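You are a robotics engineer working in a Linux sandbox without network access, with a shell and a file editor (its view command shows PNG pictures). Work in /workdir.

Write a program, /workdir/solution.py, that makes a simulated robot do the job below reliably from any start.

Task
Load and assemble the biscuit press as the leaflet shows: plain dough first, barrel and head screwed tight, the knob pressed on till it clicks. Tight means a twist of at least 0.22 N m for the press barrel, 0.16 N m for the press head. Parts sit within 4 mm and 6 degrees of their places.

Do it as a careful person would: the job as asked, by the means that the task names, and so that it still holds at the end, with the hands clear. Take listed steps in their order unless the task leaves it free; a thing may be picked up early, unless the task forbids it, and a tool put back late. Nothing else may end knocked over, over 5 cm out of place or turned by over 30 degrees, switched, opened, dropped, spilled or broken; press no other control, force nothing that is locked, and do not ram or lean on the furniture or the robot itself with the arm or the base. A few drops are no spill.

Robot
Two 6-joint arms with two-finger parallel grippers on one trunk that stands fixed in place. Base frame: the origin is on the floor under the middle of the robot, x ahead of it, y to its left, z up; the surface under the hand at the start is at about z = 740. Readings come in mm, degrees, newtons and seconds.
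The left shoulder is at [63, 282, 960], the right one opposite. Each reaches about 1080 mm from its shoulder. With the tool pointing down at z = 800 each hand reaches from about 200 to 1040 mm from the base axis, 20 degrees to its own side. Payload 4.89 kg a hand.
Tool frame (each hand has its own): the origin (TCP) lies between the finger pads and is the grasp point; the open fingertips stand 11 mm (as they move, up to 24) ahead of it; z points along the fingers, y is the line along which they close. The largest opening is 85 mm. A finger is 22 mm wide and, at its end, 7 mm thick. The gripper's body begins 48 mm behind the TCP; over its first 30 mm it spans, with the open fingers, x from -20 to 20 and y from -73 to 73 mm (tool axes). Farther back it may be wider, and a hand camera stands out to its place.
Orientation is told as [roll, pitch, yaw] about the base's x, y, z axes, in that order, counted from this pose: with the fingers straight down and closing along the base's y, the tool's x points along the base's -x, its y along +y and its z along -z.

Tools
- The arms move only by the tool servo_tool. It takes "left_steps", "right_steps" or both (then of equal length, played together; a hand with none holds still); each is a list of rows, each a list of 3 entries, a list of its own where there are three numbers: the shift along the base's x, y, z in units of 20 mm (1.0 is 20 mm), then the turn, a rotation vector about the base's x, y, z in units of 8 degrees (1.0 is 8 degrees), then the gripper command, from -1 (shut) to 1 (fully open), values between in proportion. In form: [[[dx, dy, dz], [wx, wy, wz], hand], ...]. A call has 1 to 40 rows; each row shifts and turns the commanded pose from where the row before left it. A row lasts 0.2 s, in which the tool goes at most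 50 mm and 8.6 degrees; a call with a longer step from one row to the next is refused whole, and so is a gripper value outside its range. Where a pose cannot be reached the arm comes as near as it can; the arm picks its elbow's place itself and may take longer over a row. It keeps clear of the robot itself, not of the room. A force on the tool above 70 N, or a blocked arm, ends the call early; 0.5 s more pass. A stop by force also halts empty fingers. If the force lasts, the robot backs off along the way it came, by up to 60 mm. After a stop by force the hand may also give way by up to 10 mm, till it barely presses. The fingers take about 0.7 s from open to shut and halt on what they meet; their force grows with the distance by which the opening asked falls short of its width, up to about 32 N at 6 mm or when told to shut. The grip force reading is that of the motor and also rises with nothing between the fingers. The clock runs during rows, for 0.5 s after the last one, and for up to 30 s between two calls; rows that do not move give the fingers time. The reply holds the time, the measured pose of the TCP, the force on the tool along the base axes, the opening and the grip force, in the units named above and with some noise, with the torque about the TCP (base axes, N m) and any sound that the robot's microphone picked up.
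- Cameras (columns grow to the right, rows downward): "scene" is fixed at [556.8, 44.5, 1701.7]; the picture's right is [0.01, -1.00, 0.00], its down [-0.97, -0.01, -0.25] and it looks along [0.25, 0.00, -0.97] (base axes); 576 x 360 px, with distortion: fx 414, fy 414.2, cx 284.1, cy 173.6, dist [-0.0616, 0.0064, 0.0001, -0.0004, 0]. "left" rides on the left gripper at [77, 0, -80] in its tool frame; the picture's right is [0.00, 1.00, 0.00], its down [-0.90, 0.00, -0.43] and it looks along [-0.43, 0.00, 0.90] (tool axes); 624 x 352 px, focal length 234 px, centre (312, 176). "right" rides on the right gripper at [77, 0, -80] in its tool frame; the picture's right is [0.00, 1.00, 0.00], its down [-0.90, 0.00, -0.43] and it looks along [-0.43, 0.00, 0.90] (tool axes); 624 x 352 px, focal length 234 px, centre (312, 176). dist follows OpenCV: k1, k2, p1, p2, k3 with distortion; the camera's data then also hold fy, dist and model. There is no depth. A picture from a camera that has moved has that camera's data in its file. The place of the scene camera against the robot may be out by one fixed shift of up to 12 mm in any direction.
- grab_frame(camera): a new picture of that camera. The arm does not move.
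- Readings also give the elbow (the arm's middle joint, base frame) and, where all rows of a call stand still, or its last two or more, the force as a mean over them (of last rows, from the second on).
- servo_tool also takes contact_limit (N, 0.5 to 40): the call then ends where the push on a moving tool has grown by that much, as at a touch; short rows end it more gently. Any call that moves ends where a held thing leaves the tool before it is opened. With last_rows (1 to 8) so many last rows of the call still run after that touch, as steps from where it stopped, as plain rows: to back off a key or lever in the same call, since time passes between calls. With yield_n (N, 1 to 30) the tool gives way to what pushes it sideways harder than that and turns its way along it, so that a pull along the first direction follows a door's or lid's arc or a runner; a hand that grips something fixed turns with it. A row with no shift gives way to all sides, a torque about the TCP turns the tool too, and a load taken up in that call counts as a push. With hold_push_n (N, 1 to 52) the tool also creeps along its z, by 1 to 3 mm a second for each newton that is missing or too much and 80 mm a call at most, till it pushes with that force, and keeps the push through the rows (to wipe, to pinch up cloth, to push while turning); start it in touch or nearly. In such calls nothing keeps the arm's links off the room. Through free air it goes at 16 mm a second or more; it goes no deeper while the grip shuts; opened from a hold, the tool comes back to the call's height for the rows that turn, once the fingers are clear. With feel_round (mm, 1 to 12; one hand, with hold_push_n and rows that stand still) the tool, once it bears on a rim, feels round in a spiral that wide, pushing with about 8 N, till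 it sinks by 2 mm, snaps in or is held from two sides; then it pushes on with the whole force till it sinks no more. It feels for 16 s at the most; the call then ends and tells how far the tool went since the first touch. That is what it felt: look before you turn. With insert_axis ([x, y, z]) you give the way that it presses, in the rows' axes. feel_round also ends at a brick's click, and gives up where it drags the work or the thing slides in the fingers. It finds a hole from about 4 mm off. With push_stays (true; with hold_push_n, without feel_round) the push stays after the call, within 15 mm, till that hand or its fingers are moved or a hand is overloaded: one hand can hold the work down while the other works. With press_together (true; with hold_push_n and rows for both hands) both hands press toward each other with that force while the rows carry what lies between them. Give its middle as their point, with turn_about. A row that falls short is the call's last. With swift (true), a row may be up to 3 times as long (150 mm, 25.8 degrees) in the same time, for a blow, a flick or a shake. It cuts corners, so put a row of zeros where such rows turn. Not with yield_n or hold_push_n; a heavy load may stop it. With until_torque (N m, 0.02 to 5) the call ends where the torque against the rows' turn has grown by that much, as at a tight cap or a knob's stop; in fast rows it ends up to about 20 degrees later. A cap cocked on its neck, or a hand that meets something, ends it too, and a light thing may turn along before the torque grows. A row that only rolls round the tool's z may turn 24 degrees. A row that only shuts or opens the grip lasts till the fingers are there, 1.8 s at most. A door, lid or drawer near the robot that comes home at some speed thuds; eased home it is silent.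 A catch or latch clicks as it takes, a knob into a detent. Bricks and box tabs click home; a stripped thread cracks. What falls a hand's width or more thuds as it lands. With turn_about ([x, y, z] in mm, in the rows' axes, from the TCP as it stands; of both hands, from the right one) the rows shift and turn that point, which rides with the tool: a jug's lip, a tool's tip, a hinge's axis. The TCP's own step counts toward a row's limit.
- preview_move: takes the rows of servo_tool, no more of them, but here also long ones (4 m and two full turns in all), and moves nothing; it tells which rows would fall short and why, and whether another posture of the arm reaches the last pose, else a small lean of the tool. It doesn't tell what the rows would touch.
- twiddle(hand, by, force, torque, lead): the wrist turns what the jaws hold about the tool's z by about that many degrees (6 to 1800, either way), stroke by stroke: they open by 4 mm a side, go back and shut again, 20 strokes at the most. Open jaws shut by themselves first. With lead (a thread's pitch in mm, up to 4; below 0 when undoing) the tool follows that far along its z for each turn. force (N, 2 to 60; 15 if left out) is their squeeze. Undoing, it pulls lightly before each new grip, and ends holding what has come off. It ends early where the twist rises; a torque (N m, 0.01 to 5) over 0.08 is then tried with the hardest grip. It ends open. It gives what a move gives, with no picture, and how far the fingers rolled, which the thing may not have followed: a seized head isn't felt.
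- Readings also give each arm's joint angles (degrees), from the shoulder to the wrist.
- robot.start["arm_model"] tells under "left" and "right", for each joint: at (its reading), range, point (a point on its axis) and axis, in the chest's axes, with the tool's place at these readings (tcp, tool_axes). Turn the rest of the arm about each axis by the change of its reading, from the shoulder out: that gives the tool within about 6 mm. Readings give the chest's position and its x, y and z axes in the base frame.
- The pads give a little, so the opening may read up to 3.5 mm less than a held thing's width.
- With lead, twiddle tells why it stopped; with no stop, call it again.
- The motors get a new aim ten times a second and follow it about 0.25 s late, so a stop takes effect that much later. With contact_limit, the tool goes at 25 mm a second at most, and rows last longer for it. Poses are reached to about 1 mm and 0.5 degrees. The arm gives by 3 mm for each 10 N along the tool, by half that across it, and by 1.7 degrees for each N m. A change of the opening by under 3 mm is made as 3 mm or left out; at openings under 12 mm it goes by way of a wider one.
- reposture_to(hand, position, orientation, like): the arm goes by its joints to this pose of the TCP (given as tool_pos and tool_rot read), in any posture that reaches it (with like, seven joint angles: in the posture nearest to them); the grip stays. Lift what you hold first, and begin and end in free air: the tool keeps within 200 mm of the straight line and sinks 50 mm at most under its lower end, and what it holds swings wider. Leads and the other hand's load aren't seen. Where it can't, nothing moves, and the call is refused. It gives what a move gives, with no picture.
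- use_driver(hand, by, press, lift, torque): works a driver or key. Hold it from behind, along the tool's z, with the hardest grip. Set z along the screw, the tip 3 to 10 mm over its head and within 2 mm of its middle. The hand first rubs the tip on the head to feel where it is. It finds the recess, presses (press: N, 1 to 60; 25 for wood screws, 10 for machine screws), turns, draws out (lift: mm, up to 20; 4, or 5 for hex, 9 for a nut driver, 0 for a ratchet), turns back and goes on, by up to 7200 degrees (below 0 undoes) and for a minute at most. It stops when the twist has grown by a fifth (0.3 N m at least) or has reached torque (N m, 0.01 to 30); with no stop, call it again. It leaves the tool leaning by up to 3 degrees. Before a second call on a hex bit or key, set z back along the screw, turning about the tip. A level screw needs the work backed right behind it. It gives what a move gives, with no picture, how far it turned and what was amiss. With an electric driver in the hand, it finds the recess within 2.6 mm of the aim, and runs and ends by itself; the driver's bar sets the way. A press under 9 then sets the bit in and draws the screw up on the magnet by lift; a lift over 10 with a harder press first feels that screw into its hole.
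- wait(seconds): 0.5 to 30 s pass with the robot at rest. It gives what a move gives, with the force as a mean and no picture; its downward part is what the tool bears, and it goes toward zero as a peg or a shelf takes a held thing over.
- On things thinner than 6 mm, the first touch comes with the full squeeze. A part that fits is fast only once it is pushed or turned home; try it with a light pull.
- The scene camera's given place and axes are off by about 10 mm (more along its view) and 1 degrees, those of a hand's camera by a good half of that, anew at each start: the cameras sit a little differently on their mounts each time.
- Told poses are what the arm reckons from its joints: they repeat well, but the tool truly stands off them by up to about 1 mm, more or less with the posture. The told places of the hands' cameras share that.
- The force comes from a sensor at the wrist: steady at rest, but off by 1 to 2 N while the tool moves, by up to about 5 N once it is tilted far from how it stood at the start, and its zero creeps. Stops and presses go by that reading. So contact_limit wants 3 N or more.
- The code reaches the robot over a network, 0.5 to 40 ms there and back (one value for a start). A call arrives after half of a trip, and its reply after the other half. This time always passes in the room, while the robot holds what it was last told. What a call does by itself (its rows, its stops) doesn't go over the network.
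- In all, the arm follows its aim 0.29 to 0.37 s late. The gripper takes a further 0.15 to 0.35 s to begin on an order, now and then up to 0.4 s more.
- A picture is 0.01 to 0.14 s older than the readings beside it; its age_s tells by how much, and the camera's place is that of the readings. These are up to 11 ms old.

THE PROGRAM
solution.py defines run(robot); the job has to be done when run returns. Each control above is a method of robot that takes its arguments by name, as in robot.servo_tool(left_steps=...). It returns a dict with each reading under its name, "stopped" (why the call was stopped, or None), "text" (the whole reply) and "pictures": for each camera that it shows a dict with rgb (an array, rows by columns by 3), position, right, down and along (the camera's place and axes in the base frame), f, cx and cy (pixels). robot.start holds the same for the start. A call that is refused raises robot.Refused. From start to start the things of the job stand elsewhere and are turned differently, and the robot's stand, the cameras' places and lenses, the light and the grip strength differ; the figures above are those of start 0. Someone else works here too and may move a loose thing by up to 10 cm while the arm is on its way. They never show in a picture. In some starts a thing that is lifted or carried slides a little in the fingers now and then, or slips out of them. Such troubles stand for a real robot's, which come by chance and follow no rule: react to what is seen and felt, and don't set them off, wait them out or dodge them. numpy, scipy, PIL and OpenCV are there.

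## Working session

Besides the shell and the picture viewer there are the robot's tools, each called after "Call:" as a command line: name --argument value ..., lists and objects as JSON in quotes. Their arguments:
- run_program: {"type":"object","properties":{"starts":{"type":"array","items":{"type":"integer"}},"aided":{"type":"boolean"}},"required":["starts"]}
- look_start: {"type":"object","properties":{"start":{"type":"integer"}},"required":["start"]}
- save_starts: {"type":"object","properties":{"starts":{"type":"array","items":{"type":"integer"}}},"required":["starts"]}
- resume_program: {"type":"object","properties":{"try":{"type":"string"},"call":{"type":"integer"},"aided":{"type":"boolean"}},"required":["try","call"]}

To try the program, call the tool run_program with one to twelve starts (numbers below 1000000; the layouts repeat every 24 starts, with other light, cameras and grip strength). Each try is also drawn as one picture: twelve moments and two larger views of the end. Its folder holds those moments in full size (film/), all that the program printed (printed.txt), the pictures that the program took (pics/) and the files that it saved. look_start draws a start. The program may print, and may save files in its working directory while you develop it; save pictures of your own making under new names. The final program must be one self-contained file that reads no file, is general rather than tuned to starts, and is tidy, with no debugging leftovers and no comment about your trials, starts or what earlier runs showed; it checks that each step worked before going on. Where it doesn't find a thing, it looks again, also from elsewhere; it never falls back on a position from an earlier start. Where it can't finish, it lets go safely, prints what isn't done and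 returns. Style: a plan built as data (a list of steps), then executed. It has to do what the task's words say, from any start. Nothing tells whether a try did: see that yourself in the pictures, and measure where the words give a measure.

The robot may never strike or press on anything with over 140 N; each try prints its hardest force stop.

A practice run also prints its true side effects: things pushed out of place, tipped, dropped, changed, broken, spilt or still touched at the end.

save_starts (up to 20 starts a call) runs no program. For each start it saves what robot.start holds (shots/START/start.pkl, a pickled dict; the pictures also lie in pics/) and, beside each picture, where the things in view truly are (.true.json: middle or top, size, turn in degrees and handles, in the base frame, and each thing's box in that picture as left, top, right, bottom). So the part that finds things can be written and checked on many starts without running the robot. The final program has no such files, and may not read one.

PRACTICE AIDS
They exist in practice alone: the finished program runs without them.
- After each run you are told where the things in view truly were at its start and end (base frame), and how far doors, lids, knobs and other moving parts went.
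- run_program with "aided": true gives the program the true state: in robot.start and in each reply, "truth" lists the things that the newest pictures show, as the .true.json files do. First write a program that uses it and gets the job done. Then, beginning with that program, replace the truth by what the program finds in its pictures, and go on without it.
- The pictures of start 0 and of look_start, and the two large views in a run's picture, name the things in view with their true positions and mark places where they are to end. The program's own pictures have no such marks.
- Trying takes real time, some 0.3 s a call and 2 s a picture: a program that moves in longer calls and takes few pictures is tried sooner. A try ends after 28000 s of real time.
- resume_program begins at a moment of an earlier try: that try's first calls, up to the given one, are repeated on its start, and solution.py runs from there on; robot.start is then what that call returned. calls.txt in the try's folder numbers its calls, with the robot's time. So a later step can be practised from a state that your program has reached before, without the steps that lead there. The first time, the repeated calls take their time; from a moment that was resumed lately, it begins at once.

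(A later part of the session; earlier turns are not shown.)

```bash
cd /workdir && cat dev/p4_finding.py
```

```text
# ------------------------------------------------------------------------------------- finding

# The shades of each colour: mean, then spread, of log brightness, redness and yellowness.
COLOURS = {
    "marble": [(-0.15, 0.0, 0.0, 0.35, 0.015, 0.015)],
    "green": [(-0.75, -0.15, 0.10, 0.45, 0.025, 0.02)],
    "copper": [(-1.3, 0.32, 0.17, 0.45, 0.10, 0.04), (-0.7, 0.23, 0.16, 0.3, 0.045, 0.022),
               (-0.2, 0.15, 0.14, 0.3, 0.05, 0.025)],
    "yellow": [(0.0, 0.025, 0.10, 0.25, 0.015, 0.02), (-0.55, 0.04, 0.14, 0.35, 0.02, 0.025)],
    "brown": [(-1.4, 0.18, 0.07, 0.45, 0.06, 0.025), (-2.3, 0.10, 0.04, 0.3, 0.05, 0.025)],
    "white": [(0.1, -0.01, 0.0, 0.2, 0.012, 0.012), (-0.6, -0.01, 0.015, 0.35, 0.02, 0.02)],
    "steel": [(-0.1, -0.01, 0.0, 0.35, 0.015, 0.015), (-0.8, -0.05, 0.04, 0.5, 0.05, 0.03),
              (-1.8, -0.15, 0.11, 0.45, 0.06, 0.04)],
    "black": [(-1.65, 0.0, 0.0, 0.5, 0.025, 0.025)],
    "tan": [(-0.5, 0.10, 0.125, 0.33, 0.022, 0.02)],
}
SEARCH_ORDER = ["foot", "holder", "head", "plain", "cocoa", "knob", "barrel", "disc", "rod", "piston"]
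IN_HOLDER = {"disc": (30.0, 40.0), "rod": (40.0, 6.0)}  # distance from its middle, height of the underside
TWO_ENDED = ("disc", "barrel", "plain", "cocoa")  # both ends look alike
TOP_GUESS = heading(-55) + 3 * UP  # until more is known, the end that points this way is taken for the top
GOOD_MATCH, SURE_MATCH = 0.3, 0.6
MIRAGE = {"barrel": 0.1, "disc": 0.2, "rod": 0.33}  # what bare steel can gain from edges that are not its own
PROPPED = (70, 110, 155)  # tilts at which a thing may lie against another
LEANING = 27.0  # the tilt of a thing that stands half off the board
WORK_AREA = (195.0, 460.0)  # half its depth and width, around the board's middle
LEAFLET_FOOT, WALL = 168.0, 570.0  # ahead of and to the left of the board's middle
DOOR_LEVER = np.array([-350.0, 590.0, 280.0])  # from the board's middle


def find_board(pictures):
    """The board, roughly, from its green; None unless the pictures show all of it."""
    cell, origin = 4.0, np.array([200.0, -1000.0])
    seen = np.zeros((500, 300), np.uint8)
    ground = np.stack([*np.meshgrid(np.arange(300), np.arange(500)), np.zeros(seen.shape)], -1) * cell
    for picture in pictures:
        red, green, blue = np.moveaxis(cv2.GaussianBlur(picture.rgb.astype(np.float32), (0, 0), 1.0), -1, 0)
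        mask = ((green > 1.25 * red + 4) & (green > 1.08 * blue + 2)).astype(np.uint8)
        seen |= picture.sample(mask, picture.project(ground + at_height(origin, BOARD_TOP)))
    count, labels, stats, _ = cv2.connectedComponentsWithStats(cv2.morphologyEx(seen, cv2.MORPH_OPEN, np.ones((3, 3))))
    if count < 2:
        return None
    patch = np.argwhere(labels == 1 + stats[1:, cv2.CC_STAT_AREA].argmax())[:, ::-1] * cell + origin
    centre, size, angle = cv2.minAreaRect(patch.astype(np.float32))
    if norm(np.sort(size) - 2 * SHAPES["board"].stretch) > 60:
        return None
    return Thing("board", at_height(centre, TABLE_TOP), turn(((angle + 45) % 90 - 45) * UP))


def peaks(score, count, apart):
    score, found = score.copy(), []
    for _ in range(count):
        found.append(np.unravel_index(score.argmax(), score.shape))
        cv2.circle(score, (int(found[-1][1]), int(found[-1][0])), int(apart), -1e9, -1)
    return found


def best_of(pairs, count):
    return [item for _, item in sorted(pairs, key=lambda pair: -pair[0])[:count]]


class Scene:
    """What is known of the things on the table, and how to find them in pictures."""

    def __init__(self, board):
        self.board = board
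        self.things = {}
        self.tops = dict.fromkeys(TWO_ENDED, TOP_GUESS)
        self.white = {}  # each camera's colour of the table top
        self.summit = None  # the middle of the top of the half-built press

    def floor(self, points, margin=-0.5):
        local = (points - self.board.pos) @ self.board.rot
        return np.where((np.abs(local[..., :2]) < self.board.shape.stretch + margin).all(-1), BOARD_TOP, TABLE_TOP)

    def gap(self, points, ignore, most):
        """Distance to the nearest thing, to the leaflet that leans behind the board, or to the wall and its door."""
        x, y, z = np.moveaxis((points - self.board.pos) @ self.board.rot, -1, 0)
        to_room = [0.8 * (LEAFLET_FOOT - x) + 0.6 * z, WALL - y, norm((points - self.board.pos - DOOR_LEVER) * [0.5, 1, 1]) - 80]
        gap = np.minimum(np.minimum.reduce(to_room), most)
        for thing in self.others(*ignore):
            (x0, y0, z0), reach = (thing.middle - self.board.pos) @ self.board.rot, thing.shape.extent + most
            near = (z < z0 + reach) & (np.abs(y - y0) < reach) & (np.abs(x - x0) < reach)
            gap[near] = np.minimum(gap[near], thing.distance(points[near]))
        return gap

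    def others(self, *names):
        return [thing for name, thing in self.things.items() if name not in names]

    def calibrate(self, pictures, hands):
        """Corrects the cameras' places by the board's edges and takes their white from the table top."""
        rough, fits = find_board(pictures) or self.board, []
        for ahead in (0, 8, -8):  # a fit can catch on the table's edge, which runs close beside the board's
            board = rough.copy()
            board.nudge(ahead * heading(0))
            for hand in hands:
                hand.lens_fix, hand.lens_trust = np.zeros(6), np.diag(1 / LENS_SPREAD)
            adjust([board], pictures, [], standing_at(TABLE_TOP), (14, 10, 7, 5, 3, 2), hands)
            fits.append((self.outline(board, pictures), board, [(hand.lens_fix, hand.lens_trust) for hand in hands]))
        _, self.board, lenses = max(fits, key=lambda fit: fit[0])
        for hand, lens in zip(hands, lenses):
            hand.lens_fix, hand.lens_trust = lens
        strip = self.board.placed(np.array([[x, y * side, 0.0] for x in range(-140, 141, 10)
                                            for y in range(315, 376, 10) for side in (-1, 1)]))
        for hand in hands:
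            views = [(picture, picture.project(strip)) for picture in pictures if picture.hand is hand]
            shades = [picture.sample(picture.rgb, pixels)[picture.sample(picture.open, pixels) > 0] for picture, pixels in views]
            self.white[hand.side] = np.median(np.vstack(shades), 0).astype(np.float32)

    def odds(self, picture, colour):
        """For each pixel, the log odds that it shows this colour and not the bare board or table."""
        if not picture.odds:
            rgb = cv2.GaussianBlur(picture.rgb.astype(np.float32), (0, 0), 0.8) / self.white[picture.hand.side]
            total = rgb.sum(-1) + 0.15
            looks = np.dstack([np.log(total / 3.15), -np.diff(rgb) / total[..., None]])
            chance = {name: sum((1 + (((looks - shade[:3]) / shade[3:]) ** 2).sum(-1) / 6) ** -4.5 / shade[3:].prod()
                                for shade in np.float32(shades)) / len(shades) for name, shades in COLOURS.items()}
            bare = (chance["green"] * picture.silhouette(self.board, 3)
                    + chance["marble"] * ~picture.silhouette(self.board, -3)
                    + 0.1 * (sum(chance.values()) - chance["steel"]) + 5)
            chance["steel"] += chance["white"] + 0.3 * chance["black"] + 0.4 * bare  # it mirrors what is around it
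            picture.odds = {name: np.log(np.minimum(value / bare, 10) + 0.1) * picture.open for name, value in chance.items()}
        return picture.odds[colour]

    def tinted(self, picture, points, hues):
        """Whether the points have a hue in this range, from red at 0 to yellow at 90, however dark they are."""
        rgb = picture.sample(picture.rgb, picture.project(points)).mean(0) / self.white[picture.hand.side]
        tint = -np.diff(rgb) / rgb.sum()
        return norm(tint) > 0.04 and hues[0] < azimuth(tint) < hues[1]

    def unexplained(self, picture, name):
        """The odds for a thing's colour, but nothing where another known thing is seen."""
        odds = self.odds(picture, SHAPES[name].colour).copy()
        for other in self.others(name, *["holder"] * (name in IN_HOLDER)):
            odds[picture.silhouette(other, 1)] = 0
        return odds

    def seat_in_holder(self, thing):
        """The height at which the holder would carry the thing, if it is over the holder."""
        holder = self.things.get("holder")
        if thing.name in IN_HOLDER and holder and thing.tilt < 20 and holder.distance(at_height(thing.pos, holder.middle[2])) < 0:
            return holder.pos[2] + IN_HOLDER[thing.name][1]
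        return None

    def resting(self, thing):
        """The rule for a thing that rests on what is below it."""
        seat = self.seat_in_holder(thing)
        if seat is not None:
            rows, sides = standing_at(seat)(thing)
            weight = np.array([1, 0.03, 0.03] if thing.name == "rod" else [1, 1, 1])
            return rows * weight[:, None], sides * weight
        if self.summit is not None and norm(thing.pos - self.summit) < 15:
            return standing_at(thing.pos[2])(thing)[0][1:], 30 * swing(thing.axis, UP)[:2]
        points = thing.placed(thing.shape.rings).reshape(-1, 3)
        floor = self.floor(points)
        rest = min(thing.shape.rest_tilts, key=lambda tilt: abs(tilt - thing.tilt))
        apart = lambda: self.gap(np.vstack([points, thing.placed(thing.shape.skin)]), [thing.name], 9).min() > 6
        settled = abs(rest - thing.tilt) < 7 or (floor.min() == floor.max() and apart())
        if settled and rest in (0, 180):
            level = swing(thing.axis, UP * np.sign(thing.axis[2]))[:2]
            return np.eye(6)[2:5] * 30, 30 * np.r_[floor.max() + thing.shape.height / 2 - thing.middle[2], level]
        lowest = (points[:, 2] - floor).argmin()
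        rows = [np.r_[UP, np.radians(np.cross(points[lowest] - thing.middle, UP))], np.r_[0, 0, 0, unit(np.cross(UP, thing.axis))]]
        weight = np.array([5.0, 2.0 * settled])
        return rows * weight[:, None], weight * [floor[lowest] - points[lowest, 2], rest - thing.tilt]

    def odds_on(self, thing, pictures):
        """The odds of the thing's colour at the points of it that are in view; zero where another covers it."""
        views = [(picture, picture.project(thing.placed(thing.shape.skin))) for picture in pictures]
        return np.concatenate([[]] + [picture.sample(self.unexplained(picture, thing.name), pixels)[picture.sample(picture.open, pixels) > 0]
                                      for picture, pixels in views])

    def colour_share(self, thing, picture):
        """How much of what the picture should show of a thing has its colour."""
        odds = picture.sample(self.odds(picture, thing.shape.colour), picture.project(thing.placed(thing.shape.skin)))
        return np.count_nonzero(odds > 0) / (np.count_nonzero(odds) + 1)

    def gone(self, thing, pictures):
        """Whether the pictures clearly show something else where the thing should be."""
        odds = self.odds_on(thing, [picture for picture in pictures if norm(picture.eye - thing.middle) < 300])
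        return np.count_nonzero(odds) > 70 and np.count_nonzero(odds > 0) < 0.12 * np.count_nonzero(odds)

    def outline(self, thing, pictures):
        """The share of a thing's edges that are where they are due."""
        found = [edges for picture in pictures for edges in [picture.edges(thing, [self.board, *self.others()], 2)] if edges]
        return sum(edges.support for edges in found) / (sum(edges.length.sum() for edges in found) + 20)

    def match(self, thing, pictures):
        """How well the pictures bear out a pose, by edges and by colour: about 1 at best."""
        odds = self.odds_on(thing, pictures)
        shown = np.count_nonzero(odds)
        return self.outline(thing, pictures) * (1 + 0.35 * odds.sum() / (shown + 20)) * min(1, 3 * shown / (len(odds) + 1))

    def fit(self, thing, pictures, reaches=(5, 3, 2, 1.5)):
        adjust([thing], pictures, [self.board, *self.others()], self.resting, reaches)
        if thing.axis @ self.tops.get(thing.name, STILL) < 0:
            thing.flip()
        return self.match(thing, pictures)

    def ground(self, cell):
        """A grid over the part of the table where things may be."""
        x, y = np.meshgrid(*[np.arange(-half, half, cell) for half in WORK_AREA])
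        return self.board.placed(np.stack([x, y, 0 * x], -1))

    def spots(self, name):
        """A grid of the places where a thing can stand wholly on the board."""
        spots = self.ground(12.0).reshape(-1, 3) + (BOARD_TOP - TABLE_TOP) * UP
        return spots[self.floor(spots, margin=-SHAPES[name].radius - 10) == BOARD_TOP]

    def room(self, name, spots):
        """The gap that a thing at these spots would leave to each of the others."""
        column = spots + np.multiply.outer((2, 20, 40), UP)[:, None]
        return {other.name: other.distance(column).min(0) - SHAPES[name].radius for other in self.others(name)}

    def leads(self, name, pictures):
        """The odds of a thing's colour as a function of points, and the (spot, tilt) pairs that are worth trying."""
        shape, odds = SHAPES[name], [self.unexplained(picture, name) for picture in pictures]
        colour_at = lambda points: sum(p.sample(image, p.project(points)) for p, image in zip(pictures, odds))
        ground = self.ground(3.0)
        ground[..., 2] = self.floor(ground) + min(shape.radius, shape.height / 2)
        score = cv2.GaussianBlur(np.maximum(colour_at(ground), 0), (0, 0), shape.extent / 8)
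        leads = []
        for spot in [ground[peak] for peak in peaks(score, 3, shape.extent / 2.5)]:
            crowded = self.gap(spot[None], [name], 99)[0] < shape.extent
            tilts = [0] if name == "holder" else [LEANING, *shape.rest_tilts, *PROPPED * int(crowded)]
            leads += [(spot, tilt) for tilt in tilts if tilt <= 90 or name not in TWO_ENDED]
        return colour_at, leads

    def by_colour(self, name, pictures):
        """Likely poses: resting poses around the spots of the thing's colour, tuned to cover it."""
        shape, random, found = SHAPES[name], np.random.default_rng(0), []
        colour_at, leads = self.leads(name, pictures)
        for spot, tilt in leads:
            tries = np.c_[np.tile(spot[:2], (12, 1)), np.arange(12) * 30]
            for spread in (1, 0.6, 0.3, 0.15):
                tries = np.repeat(tries, 10, 0)
                tries += spread * random.normal(size=tries.shape) * [shape.extent / 3, shape.extent / 3, 25]
                rots = turn(tries[:, 2:] * UP) @ turn([0, tilt, 0])
                points = (shape.skin - UP * shape.height / 2) @ rots.transpose(0, 2, 1) + (tries * [1, 1, 0])[:, None]
                height = (self.floor(points) - points[..., 2]).max(1)
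                merit = colour_at(points + height[:, None, None] * UP).mean(1)
                best = np.argsort(-merit)[:12]
                tries = tries[best]
            middle, rot = at_height(tries[0], height[best[0]]), rots[best[0]]
            found.append((merit[best[0]], Thing(name, middle - rot[:, 2] * shape.height / 2, rot)))
        return best_of(found, 5)

    def by_outline(self, name, pictures):
        """Likely poses by their edges: resting at the spots of the thing's colour, or leaning off the board."""
        shape, (depth, width), found = SHAPES[name], self.board.shape.stretch, []
        shifts = np.array(list(product(np.arange(-24, 25, 3.0), np.arange(-24, 25, 3.0), [0])))
        tries = [(spot, tilt, yaw) for spot, tilt in self.leads(name, pictures)[1] for yaw in range(0, 360, 15 if tilt % 180 else 360)]
        for yaw, out, along in ((0, depth, width), (90, width, depth), (180, depth, width), (270, width, depth)):
            tries += [(self.board.placed(out * heading(yaw) + aside * heading(yaw + 90) + 20 * UP), LEANING, yaw)
                      for aside in np.arange(-along, along + 40, 45)]
        for spot, tilt, yaw in tries:
            thing = Thing(name, STILL, self.board.rot @ turn(yaw * UP) @ turn([0, tilt, 0]))
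            thing.nudge(spot - thing.middle)
            hull = thing.placed(shape.hull[::2]) + shifts[:, None]
            moves = shifts + (self.floor(hull) - hull[..., 2]).max(1)[:, None] * UP
            showing = [picture for picture in pictures if picture.sample(picture.open, picture.project(spot[None]))[0]]
            nearest = sorted(showing, key=lambda picture: norm(picture.eye - spot))[:4]
            merit = sum((picture.sweep(thing, moves) for picture in nearest), np.zeros(len(moves)))
            thing.nudge(moves[merit.argmax()])
            found.append((merit.max(), thing))
        return best_of(found, 8)

    def by_rims(self, name, pictures, cell=1.5):
        """Likely upright poses, from round edges of the right size at the right heights."""
        profile, ground, found = SHAPES[name].profile, self.ground(cell), []
        rims = profile[(profile[:, 1] > np.roll(profile[:, 1], 1)) & (profile[:, 0] > np.roll(profile[:, 0], -1))]
        offsets = np.mgrid[-33:34, -33:34][::-1].astype(np.float32) * cell
        distance = np.hypot(*offsets) + 1e-3
        for floor in (BOARD_TOP, TABLE_TOP):
            score = 0
            for radius, height in rims:
                tensor = 0
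                for picture in pictures:
                    pixels = picture.project(ground + (floor - TABLE_TOP + height) * UP)
                    grain = picture.grain(picture.sample(picture.tones, pixels))
                    tensor = tensor + np.moveaxis(grain, -1, 0) * picture.sample(picture.open, pixels)
                ring = np.exp(-((distance - radius) / cell) ** 2)
                kernels = np.stack([offsets[0] ** 2 - offsets[1] ** 2, 2 * offsets[0] * offsets[1]]) * ring / distance ** 2
                score = score + sum(cv2.filter2D(part, -1, kernel) for part, kernel in zip(tensor, kernels)) / ring.sum()
            found += [Thing(name, at_height(ground[spot], floor)) for spot in peaks(score, 3, 15)]
        return found

    def raised(self, name, pictures):
        """Likely poses off the board: in the holder, or on top of the press for a part that has slipped there."""
        if name in IN_HOLDER and "holder" in self.things:
            along, height = IN_HOLDER[name]
            return [Thing(name, self.things["holder"].placed(np.array([side * along, 0, height]))) for side in (-1, 1)]
        if name in ("barrel", "head", "knob") and self.summit is not None:
            return [Thing(name, self.summit - sunk * UP) for sunk in (2, 10)]
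        return []

    def search(self, name, pictures, least):
        """Looks for a thing that is not among the known ones, and adds it if it matches at least so well."""
        solid, random = self.others(*["holder"] * (name in IN_HOLDER)), np.random.default_rng(0)
        best, best_match = None, 0.0

        def consider(thing):
            nonlocal best, best_match
            match = self.fit(thing, pictures) - MIRAGE.get(name, 0) * (name != "rod" or thing.tilt > 20)
            if (match > best_match and (np.abs((thing.middle - self.board.pos) @ self.board.rot)[:2] < WORK_AREA).all()
                    and all(other.distance(thing.placed(thing.shape.skin)).min() > -3 for other in solid)):
                best, best_match = thing, match

        for source in (self.raised, self.by_colour, self.by_rims, self.by_outline):
            for thing in source(name, pictures):
                consider(thing)
            for _ in range(10):  # a fit can catch on a wrong edge nearby
                if 0.12 < best_match < 0.8:
                    thing = best.copy()
                    thing.nudge(random.normal(size=3) * [3.5, 3.5, 0], random.normal() * 7 * UP)
                    consider(thing)
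            if best_match > SURE_MATCH:
                break
        if best_match > least:
            self.things[name] = best
```

```bash
cd /workdir && cat dev/p6_steps.py
```

```text
# --------------------------------------------------------------------------------- the assembly

WORK_HEIGHT = 1040.0  # the highest that a hand works over the press
STANDOFF = 110.0  # from where a steadying hand comes in
THREAD_LENGTH = 7.5
SCREW_PUSH = 12.0
TOUCH_DEPTH = 7.0  # how far the fingertips feel for a part below where its top is due
TWIST_MARGIN = 0.05  # N m, for the noise of the torque reading


def sight_press(crew, picture):
    """Corrects the place of the press by its topmost part."""
    scene = crew.scene
    top = max((crew.known(name) for name in ("foot", *crew.fitted)), key=lambda thing: thing.pos[2] + thing.shape.height).copy()
    load = [hand.load for hand in crew.hands if hand.hold]
    before = top.pos.copy()
    adjust([top], [picture], [*scene.others(), *load], only_shifted, (6, 4, 2, 1.5))
    edges = picture.edges(top, [*scene.others(), *load], 2)
    if edges is None or edges.support < 0.25 * edges.length.sum():
        raise Trouble("the press is no longer where it was seen")
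    scene.things["foot"].nudge(top.pos - before)
    crew.restack()


def look_into_press(crew, hand):
    """A picture from straight over the press, with the hand beside it."""
    lens = at_height(crew.known("foot").pos, crew.rim_height() + 135)
    rot = upright(np.arange(-180, 180, 15))
    pos = lens - rot @ (LENS_PLACE + [-8, 0, 0])
    load = hand.hold.thing if hand.hold else None
    if load:
        pos[:, 2] = max(pos[0, 2], hand.pos[2] - 20)
    gap = crew.clearance(hand, pos, rot, hand.opening, load)
    best = np.argmax(np.minimum(gap, 20) - 0.05 * norm(turn_vector(rot @ hand.rot.T)))
    crew.travel(hand, pos[best], rot[best])
    picture = hand.look()
    sight_press(crew, picture)
    return picture


def bring_over(crew, hand, gap=4.0):
    """Brings the held part upright just over the top of the press, by sight."""
    hold = hand.hold
    drop = crew.rim_height() - crew.seat(hold.thing.name)[2]
    place = crew.pose_at_press(hold, drop + 30)
    if place is None:
        raise Trouble(f"the {hold.thing.name} cannot be brought to the press")
    crew.carry(hand, *place)
    picture = hand.look()
    crew.follow_load(hand, picture)
    sight_press(crew, picture)
    yaw = azimuth(-(place[1] @ turn(swing(hold.thing.axis, -UP)).T)[:, 0])
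    pos, rot = hold.poses(crew.seat(hold.thing.name) + (drop + gap) * UP, yaw)
    hand.go(at_height(pos, hand.pos[2]), rot)
    if hand.feel(pos - hand.pos, limit=4, stride=4) > 2:
        raise Trouble(f"the {hold.thing.name} hangs lower than it was seen")
    hand.settle(pos, rot)


def lower_in(crew, hand, depth, slack):
    """Lowers the held part until its underside is so deep under the press's top, trying a little aside if it is caught."""
    goal, centre, rot = crew.rim_height() - depth, hand.pos.copy(), hand.rot
    for aside in [STILL] + [0.8 * heading(angle) for angle in (0, 120, 240)] + [1.5 * heading(angle) for angle in (60, 180, 300)]:
        if aside.any():
            hand.shift((centre[2] - hand.pos[2]) * UP)
            hand.settle(centre + aside, rot)
        if hand.feel((goal - hand.load.pos[2]) * UP, limit=3) < slack:
            return
    hand.shift((centre[2] + 15 - hand.pos[2]) * UP)
    raise Trouble(f"the {hand.hold.thing.name} does not go in")


def leave(crew, hand, opening=None):
    """Lets go of a part in the press and lifts the hand off it."""
    crew.fitted.append(hand.hold.thing.name)
    crew.release(hand, opening)
    crew.restack()
    hand.go(hand.pos + 45 * UP, hand.rot, stride=12)


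def touch_top(crew, hand, name, aside=STILL):
    """How far a fitted part stands above its seat, as felt with the shut fingertips."""
    thing = crew.known(name)
    top = thing.pos + thing.shape.height * UP + aside
    hand.grip(0)
    over = at_height(top, crew.rim_height() + 22 + tip_length(0))
    crew.travel(hand, over, upright(yaw_and_tilt(hand.rot)[0]))
    hand.feel((top[2] - TOUCH_DEPTH - hand.tips[2]) * UP, limit=3)
    high = hand.tips[2] - top[2]
    hand.go(over + 15 * UP, hand.rot)
    return high


def steadying_pose(crew, point, width, hands, lifts=(0,), least_gap=5):
    """A hand and a nearly level pose of it that grip the press on its axis while the other hand works above.

    Also tells the least of the lifts by which the press has to be raised for that.
    """
    yaw, lean = np.array(list(product(range(-180, 180, 5), (-75, -82)))).T
    rot, opening, press = upright(yaw + 180, lean), min(width + 30, FULL_OPENING), ["foot", *crew.fitted]
    for lift in lifts:
        pos, choices = point + lift * UP - (tip_length(width) - 9) * rot[:, :, 2], []
        way = [pos - share * STANDOFF * rot[:, :, 2] for share in (0, 0.25, 0.5, 0.75, 1)]
        for rank, hand in enumerate(hands):
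            gap = np.min([crew.clearance(hand, p, rot, opening, ignore=press) for p in way], 0)
            above = [crew.other(hand).kin.slack(point + (lift + 80) * UP, upright(yaw + spin)) for spin in range(140, 201, 10)]
            slack = np.min([hand.kin.slack(p, rot) for p in way] + above, 0)
            usable = (gap > least_gap) & (slack > 1) & (hand.sign * rot[:, 1, 2] < 0)
            merit = np.minimum(gap, 30) / 2 + np.minimum(slack, 12) - 0.1 * lean - 3 * rank
            choices += [(merit[k], (hand, k)) for k in np.flatnonzero(usable)]
        for hand, k in best_of(choices, 12):
            if crew.way(hand, way[-1][k], rot[k]):
                return hand, pos[k], rot[k], lift
    raise Trouble("no hand can get at the press to steady it")


@contextmanager
def steadied(crew, hand, pos, rot, width):
    """Holds the press from the side with this hand while the block runs."""
    hand.asked = min(width + 30, FULL_OPENING)
    crew.travel(hand, pos - STANDOFF * rot[:, 2], rot)
    try:
        hand.go(pos - 45 * rot[:, 2], rot, stride=15)
        if hand.feel(pos - hand.pos, limit=5, stride=4) > 3:
            raise Trouble("the steadying hand met something")
        hand.settle(pos, rot)
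        idle = hand.force
        hand.grip(0)
        if abs(hand.opening - width) > 4:
            raise Trouble("the steadying hand has not got the press")
        hand.rest()
        hand.shift(rot[:, 1] * np.clip(GIVE * (hand.force - idle) @ rot[:, 1], -2, 2))
        yield
    finally:
        hand.grip(width + 30)
        hand.go(pos - STANDOFF * rot[:, 2], rot, stride=15)


def choose_site(crew, foot):
    """The best place for the press that both hands reach from above, and the parts that are in the way there."""
    spots = crew.scene.spots("foot")
    if foot.tilt < 3 and norm(spots - foot.pos).min() < 9:
        spots = np.vstack([foot.pos, spots])
    slack = np.min([hand.kin.slack_over(spots, WORK_HEIGHT) for hand in crew.hands], 0)
    room = crew.scene.room("foot", spots)
    cost = 999 * (slack < 2) + 2 * np.maximum(14 - slack, 0) + 0.1 * np.abs(spots[:, 1]) + 12 * (norm(spots - foot.pos) > 0)
    for name, gap in room.items():
        cost += 0.3 * np.clip(45 - gap, 0, 45 - ELBOW_ROOM) + (gap < ELBOW_ROOM) * 25 if name in PARTS else 999 * (gap < 25) + np.maximum(50 - gap, 0)
    best = cost.argmin()
    return spots[best], [name for name, gap in room.items() if gap[best] < ELBOW_ROOM]


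def set_up(crew, name):
    """Stands the foot where both hands can work on it, and sharpens both cameras' places on it."""
    for _ in range(8):
        foot = crew.inspect(name)
        crew.site, in_the_way = choose_site(crew, foot)
        for other in in_the_way:
            crew.relocate(crew.inspect(other))
        if norm(crew.site - foot.pos) < 8 and foot.tilt < 3:
            break
        if not in_the_way:
            crew.relocate(foot, [crew.site])
    else:
        raise Trouble("the foot does not stay where it is put")
    for hand in sorted(crew.hands, key=lambda hand: norm(hand.pos - foot.pos)):
        yaws = np.array([-120, -40, 40, 120]) + 15 * hand.sign
        pictures = crew.views(hand, [(foot.pos + height * UP - aside * rot[:, 0], rot) for rot in upright(yaws)
                                     for height, aside in ((90, 0), (110, 60))])
        if crew.scene.fit(foot, pictures) < GOOD_MATCH:
            raise Trouble("the foot is no longer where it was seen")
        adjust([foot], pictures, crew.scene.others(), standing_at(BOARD_TOP), (3, 2, 1.5, 1.5), [hand])


def still_outside(crew, name):
    """Whether a part has yet to be brought; one that is nowhere in sight may have slipped into the press."""
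    if name not in crew.scene.things:
        crew.fitted.append(name)
        crew.restack()
    return name not in crew.fitted


def not_inside(crew, name):
    crew.fitted.remove(name)
    del crew.scene.things[name]
    return Trouble(f"the {name} is not in the press")


def lay_in(crew, name):
    """Lets the disc fall into the foot from just over the rim, and feels that it lies flat."""
    if still_outside(crew, name):
        hand = crew.fetch(name, 14)
        bring_over(crew, hand, gap=10)
        hand.feel((crew.rim_height() - 2 - hand.tips[2]) * UP, limit=3)
        leave(crew, hand)
    hand = nearest_hand(crew)
    for aside in [STILL] + [9 * heading(angle) for angle in (0, 90, 180, 270)] + [STILL]:
        high = touch_top(crew, hand, name, aside)
        if high < 2 - TOUCH_DEPTH:
            raise not_inside(crew, name)
        if high < 2.6 and not aside.any():
            return
    raise Trouble("the disc does not lie flat")


def nearest_hand(crew):
    """The hand that is at the press; with none there, one is brought over it."""
    foot = crew.known("foot")
    hand = min(crew.hands, key=lambda hand: norm(hand.pos - foot.pos))
    crew.park(crew.other(hand))
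    if norm((hand.pos - foot.pos)[:2]) > 20:
        look_into_press(crew, hand)
    return hand


def fill_in(crew, name, hues):
    """Lowers a log of dough into the barrel, lets it slide down, and looks that it is there."""
    if still_outside(crew, name):
        hand = crew.fetch(name, 85)
        bring_over(crew, hand)
        lower_in(crew, hand, depth=hand.tips[2] - hand.load.pos[2] - 4, slack=5)
        leave(crew, hand)
    hand = nearest_hand(crew)
    picture, mouth = look_into_press(crew, hand), at_height(crew.seat(name), crew.rim_height())
    inside = mouth + [radius * heading(angle) for radius in (5, 10, 15) for angle in range(0, 360, 15)]
    if not crew.scene.tinted(picture, inside, hues):
        raise not_inside(crew, name)


def sink_in(crew, name):
    """Lets the piston slide down the barrel, and feels that it rests on both logs."""
    if still_outside(crew, name):
        hand = crew.fetch(name, 5)
        bring_over(crew, hand)
        lower_in(crew, hand, depth=11, slack=4)
        leave(crew, hand, opening=30)
    high = touch_top(crew, nearest_hand(crew), name)
    if high < 1 - TOUCH_DEPTH:
        raise not_inside(crew, name)
    if high > 3:
        raise Trouble(f"the piston stands {high:.0f} mm over its place")


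def stick_in(crew, name):
    """Lowers the rod through the head until it rests in the piston."""
    if still_outside(crew, name):
        hand = crew.fetch(name, 10)
        bring_over(crew, hand)
        lower_in(crew, hand, depth=crew.rim_height() - crew.seat(name)[2] + 1, slack=4)
        leave(crew, hand)
    high = touch_top(crew, nearest_hand(crew), name)
    if high < 1 - TOUCH_DEPTH:
        raise not_inside(crew, name)
    if high > 4:
        raise Trouble(f"the rod stands {high:.0f} mm over its place")


def screw_on(crew, name):
    """Sets a threaded part on and runs it down; one that meets no thread is set aside, to be tried the other way up."""
    hand = crew.fetch(name, THREAD_LENGTH)
    hold, taken = hand.hold, PARTS[name].fitting[0].reach * UP
    bring_over(crew, hand)
    if norm((hold.thing.pos - taken) / [1.6, 1.6, 7]) > 1 or hold.thing.tilt < 177:
        raise Trouble(f"the {name} has shifted in the fingers")
    centre = crew.seat(name)
    hand.roll(hand.room_to_roll(1))
    rot = upright(yaw_and_tilt(hand.rot)[0])
    hand.settle(at_height(centre - rot @ hold.thing.pos, hand.pos[2]), rot)
    high = hand.feel((centre[2] + THREAD_LENGTH - 4 - hand.load.pos[2]) * UP, limit=4, stride=1)
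    if high > 1 and run_down(hand):
        crew.scene.things["foot"].pos[:2] = hand.pos[:2]
        leave(crew, hand)
        return
    hand.shift(30 * UP)
    try:
        crew.set_down(hand, crew.handy_spots([hand], name))
    finally:
        if name in TWO_ENDED and high < 3:
            crew.scene.tops[name] = -UP
    raise Trouble(f"the {name} takes no thread")


def run_down(hand):
    """Turns the held part in strokes until it seats; backs it out again if it has not sunk by the thread's length."""
    sunk = turned = 0.0
    while turned < 5 * 360:
        hand.play([(STILL, STILL)] * 4, hold_push_n=SCREW_PUSH)
        height, stroke = hand.pos[2], min(hand.room_to_roll(-1), 320)
        seated = not hand.roll(-stroke, stride=10, hold_push_n=SCREW_PUSH, until_torque=0.15)
        sunk, turned = sunk + height - hand.pos[2], turned + stroke
        hand.check_hold()
        if not seated:
            hand.shift(GIVE * SCREW_PUSH * UP)
        if seated or (turned > 600 and sunk < 1):
            break
        hand.grip(hand.hold.opening)
        hand.roll(hand.room_to_roll(1))
        hand.grip(0)
    if sunk < THREAD_LENGTH - 2.5:
        unscrew(hand, turned)
    return sunk >= THREAD_LENGTH - 2.5


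def unscrew(hand, angle):
    """Backs a part out of a thread that it has not taken well."""
    while angle > 0:
        hand.grip(hand.hold.opening)
        hand.roll(-hand.room_to_roll(-1))
        hand.grip(0)
        stroke = hand.room_to_roll(1)
        hand.roll(stroke, stride=10)
        hand.shift(1.5 * UP)
        angle -= stroke


def twist(hand, tight, idle):
    """Turns in small steps until the twist is well over what counts as tight; returns the most reached."""
    most, stalled, aim = 0.0, 0, tight + 2 * TWIST_MARGIN
    for _ in range(int(hand.room_to_roll(-1) / 2) - 15):
        hand.play([(STILL, -(2 if most < 0.6 * tight else 1) * UP)] + [(STILL, STILL)] * 2)
        now = hand.torque[2] - idle
        most, stalled = max(most, now), (stalled + 1) * (now < most + 0.02)
        if most > aim or (most > 0.6 * tight and stalled > 3):
            break
    for stride in (3, 6):  # in a weak grip the pads creep, and only a brisk turn gets more through them
        if most < tight + TWIST_MARGIN:
            hand.roll(-15, stride, until_torque=float(aim - hand.torque[2] + idle))
            most = aim if "torque" in hand.stopped else most
    return most


def tighten(crew, name, tight, against, height, width, lifts):
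    """Turns a part tight while the other hand holds the part that it is screwed to, lifted to where that hand gets at it."""
    grip, point = PARTS[name].fitting[0], lambda: crew.seat(against) + height * UP
    helper, _, side_rot, lift = steadying_pose(crew, point(), width, crew.hands[::-1], lifts)
    driver = crew.other(helper)
    crew.park(helper)
    rot = upright(azimuth(side_rot[:, 2]) + 190)
    place = lambda: crew.seat(name) + grip.reach * UP
    holding = lambda: abs(driver.opening - grip.width) < 4
    driver.asked = grip.width + 16
    crew.travel(driver, place() + 60 * UP, rot)
    sight_press(crew, driver.look())
    if driver.feel(place() - driver.pos, limit=5, stride=4) > 3:
        raise Trouble(f"the fingers met something at the {name}")
    driver.settle(place(), rot)
    driver.grip(0)
    try:
        if holding():
            driver.shift(lift * UP, stride=6)
            driver.rest(5)
        if not holding():
            raise Trouble(f"the {name} is not between the fingers")
        idle = driver.torque[2]
        _, pos, side_rot, _ = steadying_pose(crew, point(), width, [helper], [lift], least_gap=2)
        with steadied(crew, helper, pos, side_rot, width):
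            reached = twist(driver, tight, idle)
    finally:
        driver.rest()
        if lift and holding():
            driver.feel((place()[2] - 4 - driver.pos[2]) * UP, limit=4, stride=3)
        driver.grip(grip.width + 16)
        driver.go(at_height(driver.pos, place()[2] + 60), driver.rot, stride=15)
    crew.park(helper)
    if reached < tight + TWIST_MARGIN:
        raise Trouble(f"the {name} took only {reached:.2f} N m")
    print(f"{name} tightened with {reached:.2f} N m")


def snap_on(crew, name):
    """Sets the knob on the rod; the other hand then pushes the rod up into it, which spares the dough."""
    hands = sorted(crew.hands, key=lambda hand: -norm(crew.known(name).pos - hand.kin.base))
    helper, _, side_rot, _ = steadying_pose(crew, crew.seat("rod") + 62 * UP, 10, hands)
    hand = crew.fetch(name, 10, [crew.other(helper)])
    bring_over(crew, hand)
    rot = upright(azimuth(side_rot[:, 2]) + 180) @ turn(swing(hand.hold.thing.axis, -UP))
    hand.go(hand.pos + 10 * UP, hand.rot)
    hand.settle(crew.seat(name) + 17 * UP - rot @ hand.hold.thing.pos, rot)
    lower_in(crew, hand, depth=10, slack=4)
    _, pos, side_rot, _ = steadying_pose(crew, crew.seat("rod") + 62 * UP, 10, [helper], least_gap=2)
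    with steadied(crew, helper, pos, side_rot, 10):
        helper.sounds.clear()
        risen = 0
        while risen < 26 and not any("snap" in sound or "click" in sound for sound in helper.sounds):
            helper.shift(2 * UP)
            risen += 2
        clicked = risen < 26
        helper.shift(2 * UP)
        helper.shift(-(risen - 3) * UP, stride=3)
    if not clicked:
        raise Trouble("the knob did not click")
    leave(crew, hand)


@dataclass(frozen=True)
class Step:
    words: str
    action: Callable
    part: str
    details: dict = field(default_factory=dict)


PLAN = [
    Step("stand the foot within reach", set_up, "foot"),
    Step("lay the disc in the foot", lay_in, "disc"),
    Step("screw the barrel on", screw_on, "barrel"),
    Step("tighten the barrel", tighten, "barrel", dict(tight=0.22, against="foot", height=25, width=64.4, lifts=(22, 36, 50, 70))),
    Step("load the plain dough", fill_in, "plain", dict(hues=(40, 100))),
    Step("load the cocoa dough", fill_in, "cocoa", dict(hues=(-10, 40))),
    Step("put the piston in", sink_in, "piston"),
    Step("screw the head on", screw_on, "head"),
    Step("tighten the head", tighten, "head", dict(tight=0.16, against="barrel", height=60, width=48.8, lifts=(0, 20, 40))),
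    Step("put the rod in", stick_in, "rod"),
    Step("press the knob on", snap_on, "knob"),
]
ATTEMPTS = 8


def free_hands(crew):
    """Draws both hands back and sets down whatever is held; failing a free place, right where the hand is."""
    for hand in sorted(crew.hands, key=lambda hand: -hand.pos[2]):
        for _ in range(3):
            try:
                hand.go(hand.pos + 25 * UP, hand.rot, stride=8)
                if hand.hold:
                    crew.set_down(hand, crew.handy_spots([hand], hand.hold.thing.name), tilt=90 * hand.hold.part.slender)
                break
            except Exception as trouble:
                print(f"while drawing back: {trouble}")
        if hand.hold:
            hand.shift((TABLE_TOP - hand.tips[2]) * UP, stride=2, contact_limit=3)
            crew.release(hand)
            hand.shift(HOVER * UP)
        hand.grip(max(hand.asked, hand.opening + 10))


def take_stock(crew):
    """Looks over the table, and brings the foot back if it has left its site before the barrel is on."""
    crew.survey()
    if crew.site is not None and "barrel" not in crew.fitted and norm(crew.known("foot").pos - crew.site) > 15:
        set_up(crew, "foot")


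def carry_out(crew, step):
    for attempt in range(ATTEMPTS):
        try:
            if attempt or crew.scene is None:
                take_stock(crew)
            step.action(crew, step.part, **step.details)
            return True
        except Exception as trouble:
            print(f"{step.words}: {trouble}")
            free_hands(crew)
    return False


def run(robot):
    crew = Crew(robot)
    todo = list(PLAN)
    while todo and carry_out(crew, todo[0]):
        print(f"done: {todo.pop(0).words}")
    for step in todo:
        print(f"NOT DONE: {step.words}")
    for hand in sorted(crew.hands, key=lambda hand: -hand.pos[2]) if crew.scene else ():
        try:
            crew.park(hand)
        except Exception as trouble:
            print(f"while drawing back: {trouble}")
```

```bash
cd /workdir && cat dev/lg.sh dev/build.sh dev/res.py; cat /tmp/e1.py; grep -n "def cradle" -A22 runs/057_start20/solution.py; cat dev/x_debug.py | head -150
```

```text
#!/bin/bash
# lg.sh RUN from to : filtered log between call numbers
awk -v a=${2:-0} -v b=${3:-99999} '{n=substr($1,2)+0} n>=a && n<=b' /workdir/runs/$1/log.txt | grep -v "${4:-contact_limit\|hold_push\| {\} }" | cut -c1-${W:-210}
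#!/bin/bash
cd /workdir/dev
if [ "$1" = final ]; then cat p[0-9]_*.py > ../solution.py; else cat p[0-9]_*.py x_debug.py $1 > ../solution.py; fi
python -m py_compile ../solution.py && wc -l ../solution.py
"""res.py RUN call step [extra.py]: builds solution.py so that it goes on at PLAN[step] from a resumed call (hands empty)."""
import sys,pickle,glob,base64,os,subprocess
run,call,step=sys.argv[1],int(sys.argv[2]),int(sys.argv[3])
d=f'/workdir/runs/{run}'; P=[e for e in pickle.load(open(d+'/pics.pkl','rb'))]
old=[e for e in P if e['n']<=call]; new=[e for e in P if e['n']>call]
st=pickle.load(open(d+'/start.pkl' if os.path.exists(d+'/start.pkl') else f"/workdir/shots/{run.split('start')[1]}/start.pkl",'rb'))
st['pictures']={k:{**p,'rgb':None} for k,p in st['pictures'].items()}; st.pop('truth',None)
e=(new+old[-1:])[0]
S=dict(start=st,things=e['things'],board=e['board'],white=e['white'],site=e.get('site'),tops=e.get('tops'),fix={x['side']:x['fix'] for x in old+new[:1]},axes={x['side']:x['lens_axes'] for x in P})
open('/workdir/dev/x_res.py','w').write(f'''
import base64
S=pickle.loads(base64.b64decode({base64.b64encode(pickle.dumps(S))!r}))
def resumed(robot):
    now=robot.start; robot=Spy(robot); robot.start=S['start']; c=Crew(robot); D['n']={call}
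    pickle.dump(S['start'],open('start.pkl','wb'))
    for h in c.hands: h.take(now); h.asked=h.opening; h.lens_fix=S['fix'][h.side]
    c.scene=Scene(Thing('board',*S['board'])); c.scene.white=S['white']; c.scene.things={{k:Thing(k,*v) for k,v in S['things'].items()}}
    c.site=S['site']; c.scene.tops=S['tops'] or c.scene.tops; c.fitted=list(dict.fromkeys(s.part for s in PLAN[1:{step}])); c.restack()
    return c
def go(c):
    for s in PLAN[{step}:{step}+{os.environ.get("STEPS",99)}]:
        if not carry_out(c,s): break
        print('done',s.words)
def run(robot):
    try: go(resumed(robot))
    except BaseException: log(traceback.format_exc()); print(traceback.format_exc()[-150:])
    finally: pickle.dump(D['pics'],open('pics.pkl','wb'))
'''+(open(sys.argv[4]).read() if len(sys.argv)>4 else ''))
subprocess.run(['/workdir/dev/build.sh','x_res.py'])
def go(c):
    TR=[]; p0=Hand.play
    def play(h,steps,**k):
        r=p0(h,steps,**k)
        if D.get('tr'): TR.append(f'{h.pos[2]:.0f}:{h.opening}/{h.squeeze}/{h.force[1]:.1f},{h.force[2]:.1f}'+'!'*(not r))
        return r
    Hand.play=play
    def dump(*a):
        if D.get('tr'): log('trace',*TR[-44:])
        D.update(tr=False); TR.clear()
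    wrap(Hand,'preset',lambda *a:D.update(tr=True),dump)
    wrap(Crew,'release',None,dump)
    def stop(c):
        dump(); raise SystemError('stop')
    wrap(globals(),'free_hands',None,stop)
    for s in PLAN[STEP:6]:
        if not carry_out(c,s): break
        print('done',s.words)
238:    def cradle(self, width):
239-        """Closes on a soft thing in small steps, and no further than it takes to carry it."""
240-        for final in width - np.array([3.9, 4.7, 5.5]):
241-            for opening in (final + 6.6, final + 3.3, final):
242-                self.grip(opening)
243-            squeezes = []
244-            for _ in range(10):
245-                self.rest(1)
246-                squeezes.append(self.squeeze)
247-            if np.mean(squeezes[2:]) > GENTLE_SQUEEZE:
248-                return
249-
250-    def shift(self, by, stride=10.0, **options):
251-        count = max(1, math.ceil(norm(by) / stride))
252-        return self.play([(by / count, STILL)] * count, **options)
253-
254-    def roll(self, by, stride=22.0, **options):
255-        """Turns about the tool's own axis, counterclockwise as seen from behind the hand."""
256-        count = max(1, math.ceil(abs(by) / stride))
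257-        return self.play([(STILL, -self.rot[:, 2] * by / count)] * count, **options)
258-
259-    def room_to_roll(self, direction):
260-        angles = np.arange(5.0, 360.0, 5.0)


# ================================================================== DEBUG HARNESS (not in the final file)
import pickle, time, traceback
NAMES={'foot':'biscuit press foot','disc':'star disc','plain':'plain dough log','cocoa':'cocoa dough log','piston':'press piston','rod':'press rod','barrel':'press barrel','head':'press head','knob':'press knob','holder':'beech holder'}
D=dict(T={},t=0,n=0,pics=[],crew=None,last={})
LOG=open('log.txt','w')
def log(*a):
    LOG.write(f"[{D['n']} t{D['t']:.0f}] "+' '.join(str(np.round(x,2).tolist()) if isinstance(x,(np.ndarray,float)) else str(x) for x in a)+'\n'); LOG.flush()
class Spy:
    def __init__(s,r): s.r=r; s.start=r.start; s.Refused=r.Refused; s.see(r.start)
    def see(s,rep):
        t=rep.get('truth') or []
        if isinstance(t,dict): t=t.get('things',t)
        D['last']={o['name']:o for o in t}
        for o in t:
            old=D['T'].get(o['name']); c=D['crew']
            held=[NAMES[h.hold.thing.name] for h in c.hands if h.hold] if c else []
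            if old and o['name'] not in held and norm(np.subtract(old['centre'],o['centre']))>4 and 'door' not in o['name']: log('  truth moved',o['name'],old['centre'],o['centre'],o.get('tilt'))
            D['T'][o['name']]=o
    def servo_tool(s,**k):
        rep=s.r.servo_tool(**k); D['n']+=1; D['t']=rep['time_s']; side='left' if 'left_steps' in k else 'right'
        ex=[l for l in rep['text'].splitlines() if l.startswith('heard')]
        rows=k[side+'_steps']; opts={a:b for a,b in k.items() if 'steps' not in a}
        if rep.get('stopped') or ex or opts or D.get('verbose'): log('   ',side[0],len(rows),np.sum([r[0] for r in rows],0)*20,opts,rep[side+'_tool_pos'],'F',rep[side+'_contact_force'],'T',rep[side+'_torque'][2],'w',rep[side+'_gripper_width'],rep[side+'_grasp_force'],(rep.get('stopped') or '')[8:75],ex)
        return rep
    def grab_frame(s,**k):
        rep=s.r.grab_frame(**k); D['n']+=1; s.see(rep); return rep
def err(t):
    o=D['T'].get(NAMES[t.name])
    return '?' if not o else f"err {np.round(t.middle-o['centre'],1).tolist()} tilt {t.tilt:.1f}/{o['tilt']}"
def wrap(owner,name,after=None,before=None):
    f=owner[name] if isinstance(owner,dict) else getattr(owner,name)
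    def g(*a,**k):
        b=before(*a,**k) if before else None
        r=f(*a,**k)
        if after: after(r,b,*a,**k)
        return r
    if isinstance(owner,dict): owner[name]=g
    else: setattr(owner,name,g)
def keep(p,b,hand):
    c=D['crew']; p.k=len(D['pics'])
    D['pics'].append(dict(n=D['n'],side=hand.side,rgb=cv2.imencode('.png',np.ascontiguousarray(p.rgb))[1],f=p.focal,cx=p.centre[0]+.5,cy=p.centre[1]+.5,axes=p.told_axes,pos=hand.pos,opening=hand.opening,lens_axes=hand.lens_axes,fix=hand.lens_fix,truth=dict(D['T']),
      things={k:(t.pos.copy(),t.rot.copy()) for k,t in c.scene.things.items()} if c.scene else {},board=(c.scene.board.pos,c.scene.board.rot) if c.scene else None,white=dict(c.scene.white) if c.scene else None,fitted=list(c.fitted),site=c.site,tops=dict(c.scene.tops) if c.scene else None,hold=hand.hold and (hand.hold.thing.name,hand.hold.thing.pos.copy(),hand.hold.thing.rot.copy())))
wrap(Hand,'look',keep)
wrap(Crew,'__init__',lambda r,b,c,robot:D.update(crew=c))
def searched(r,b,sc,name,pics,least):
    t=sc.things.get(name); o=D['T'].get(NAMES[name])
    if len(pics)>4 and t and o and norm((t.middle-o['centre'])[:2])<2.5 and abs(t.tilt-o['tilt'])<5: return
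    log('search',name,[p.k for p in pics][:1],len(pics),'MISSING' if t is None else f'{np.round(t.middle).tolist()} {err(t)} m={sc.match(t,pics):.2f}',f'{time.process_time()-b:.1f}s')
wrap(Scene,'search',searched,lambda *a:time.process_time())
wrap(Crew,'pick',lambda r,b,c,h:log('picked w',h.hand.opening,'in hand',h.thing.pos,h.thing.axis),lambda c,h:log('pick',h.thing.name,h.hand.side,h.pos,'yaw',round(yaw_and_tilt(h.rot)[0]),'slant',round(norm(yaw_and_tilt(h.rot)[1])),'lean',h.lean,'open',h.opening,'cost',h.cost))
def sol(r,b,c,hand,p):
    r=hand.hold.thing; h=b; o=D['last'].get(NAMES[h.name]); w=h.carried(p.tool_pos,p.tool_rot)
    log('  load',h.name,'pic',p.k,'seen-exp',r.middle-h.middle,swing(h.axis,r.axis),'true-exp',None if not o else (o['centre']-w.middle)@p.tool_rot,o and o['tilt'],'col',round(c.scene.colour_share(w,p),2),'sq',hand.squeeze)
wrap(Crew,'follow_load',sol,lambda c,h,p:h.hold.thing.copy())
wrap(globals(),'run_down',lambda r,b,h:log('run down from',b,r,h.pos[2]),lambda h:h.load.pos[2]-D['crew'].seat(h.hold.thing.name)[2])
wrap(Crew,'set_down',lambda r,b,c,h,*a,**k:log('set down',b,c.scene.things[b].pos,c.scene.things[b].tilt),lambda c,h,*a,**k:h.hold.thing.name)
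G=globals()
wrap(G,'sight_press',lambda r,b,c,p:log('  press pic',p.k,p.hand.side[0],c.scene.things['foot'].pos[:2],'shift',(c.scene.things['foot'].pos-b)[:2],err(c.scene.things['foot'])),lambda c,p:c.scene.things['foot'].pos.copy())
wrap(G,'touch_top',lambda r,b,c,h,n,*a:log('touch',n,float(r)))
wrap(G,'steadying_pose',lambda r,b,*a,**k:log('steady',r[0].side,r[1],round(azimuth(r[2][:,2])),round(angle_between(r[2][:,2],-UP)),r[0].kin.solve(r[1],r[2])[0].round()))
wrap(G,'twist',lambda *a:D.update(verbose=False),lambda *a:D.update(verbose=True))
wrap(G,'carry_out',lambda r,b,c,s:(log('== end',s.words,r,f'cpu {time.process_time()-b:.0f}s',*[h.lens_fix for h in c.hands if s.part=='foot']),D.update(verbose=False)),lambda c,s:(D.update(verbose=s.part=='knob' and False),time.process_time())[1])
wrap(G,'free_hands',None,lambda c:log('!! TROUBLE',traceback.format_exc().strip().splitlines()[-1] if 'Trouble:' in traceback.format_exc()[-200:] else traceback.format_exc()[-900:]))
wrap(Scene,'gone',lambda r,b,sc,t,ps:r and log('gone?',t.name,[p.k for p in ps]))
def tint(r,b,sc,p,pts,c):
    rgb=p.sample(p.rgb,p.project(pts)).mean(0)/sc.white[p.hand.side]; t=-np.diff(rgb)/rgb.sum(); log('tint pic',p.k,c,r,rgb,float(norm(t)),round(azimuth(t)))
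wrap(Scene,'tinted',tint)
wrap(Hand,'slip_over',lambda r,b,h,*a:log('cradle',h.asked,h.opening,h.squeeze))
wrap(Hand,'preset',lambda r,b,h,*a:log('preset',h.asked,h.opening))
wrap(Crew,'survey',None,lambda c:log('survey'))
_run=run
def run(robot):
    if 'arm_model' in robot.start: pickle.dump({**robot.start,'pictures':{k:{**p,'rgb':None} for k,p in robot.start['pictures'].items()}},open('start.pkl','wb'))
    try: _run(Spy(robot))
    except Exception: log(traceback.format_exc()); print(traceback.format_exc()[-600:])
    finally: pickle.dump(D['pics'],open('pics.pkl','wb'))
```

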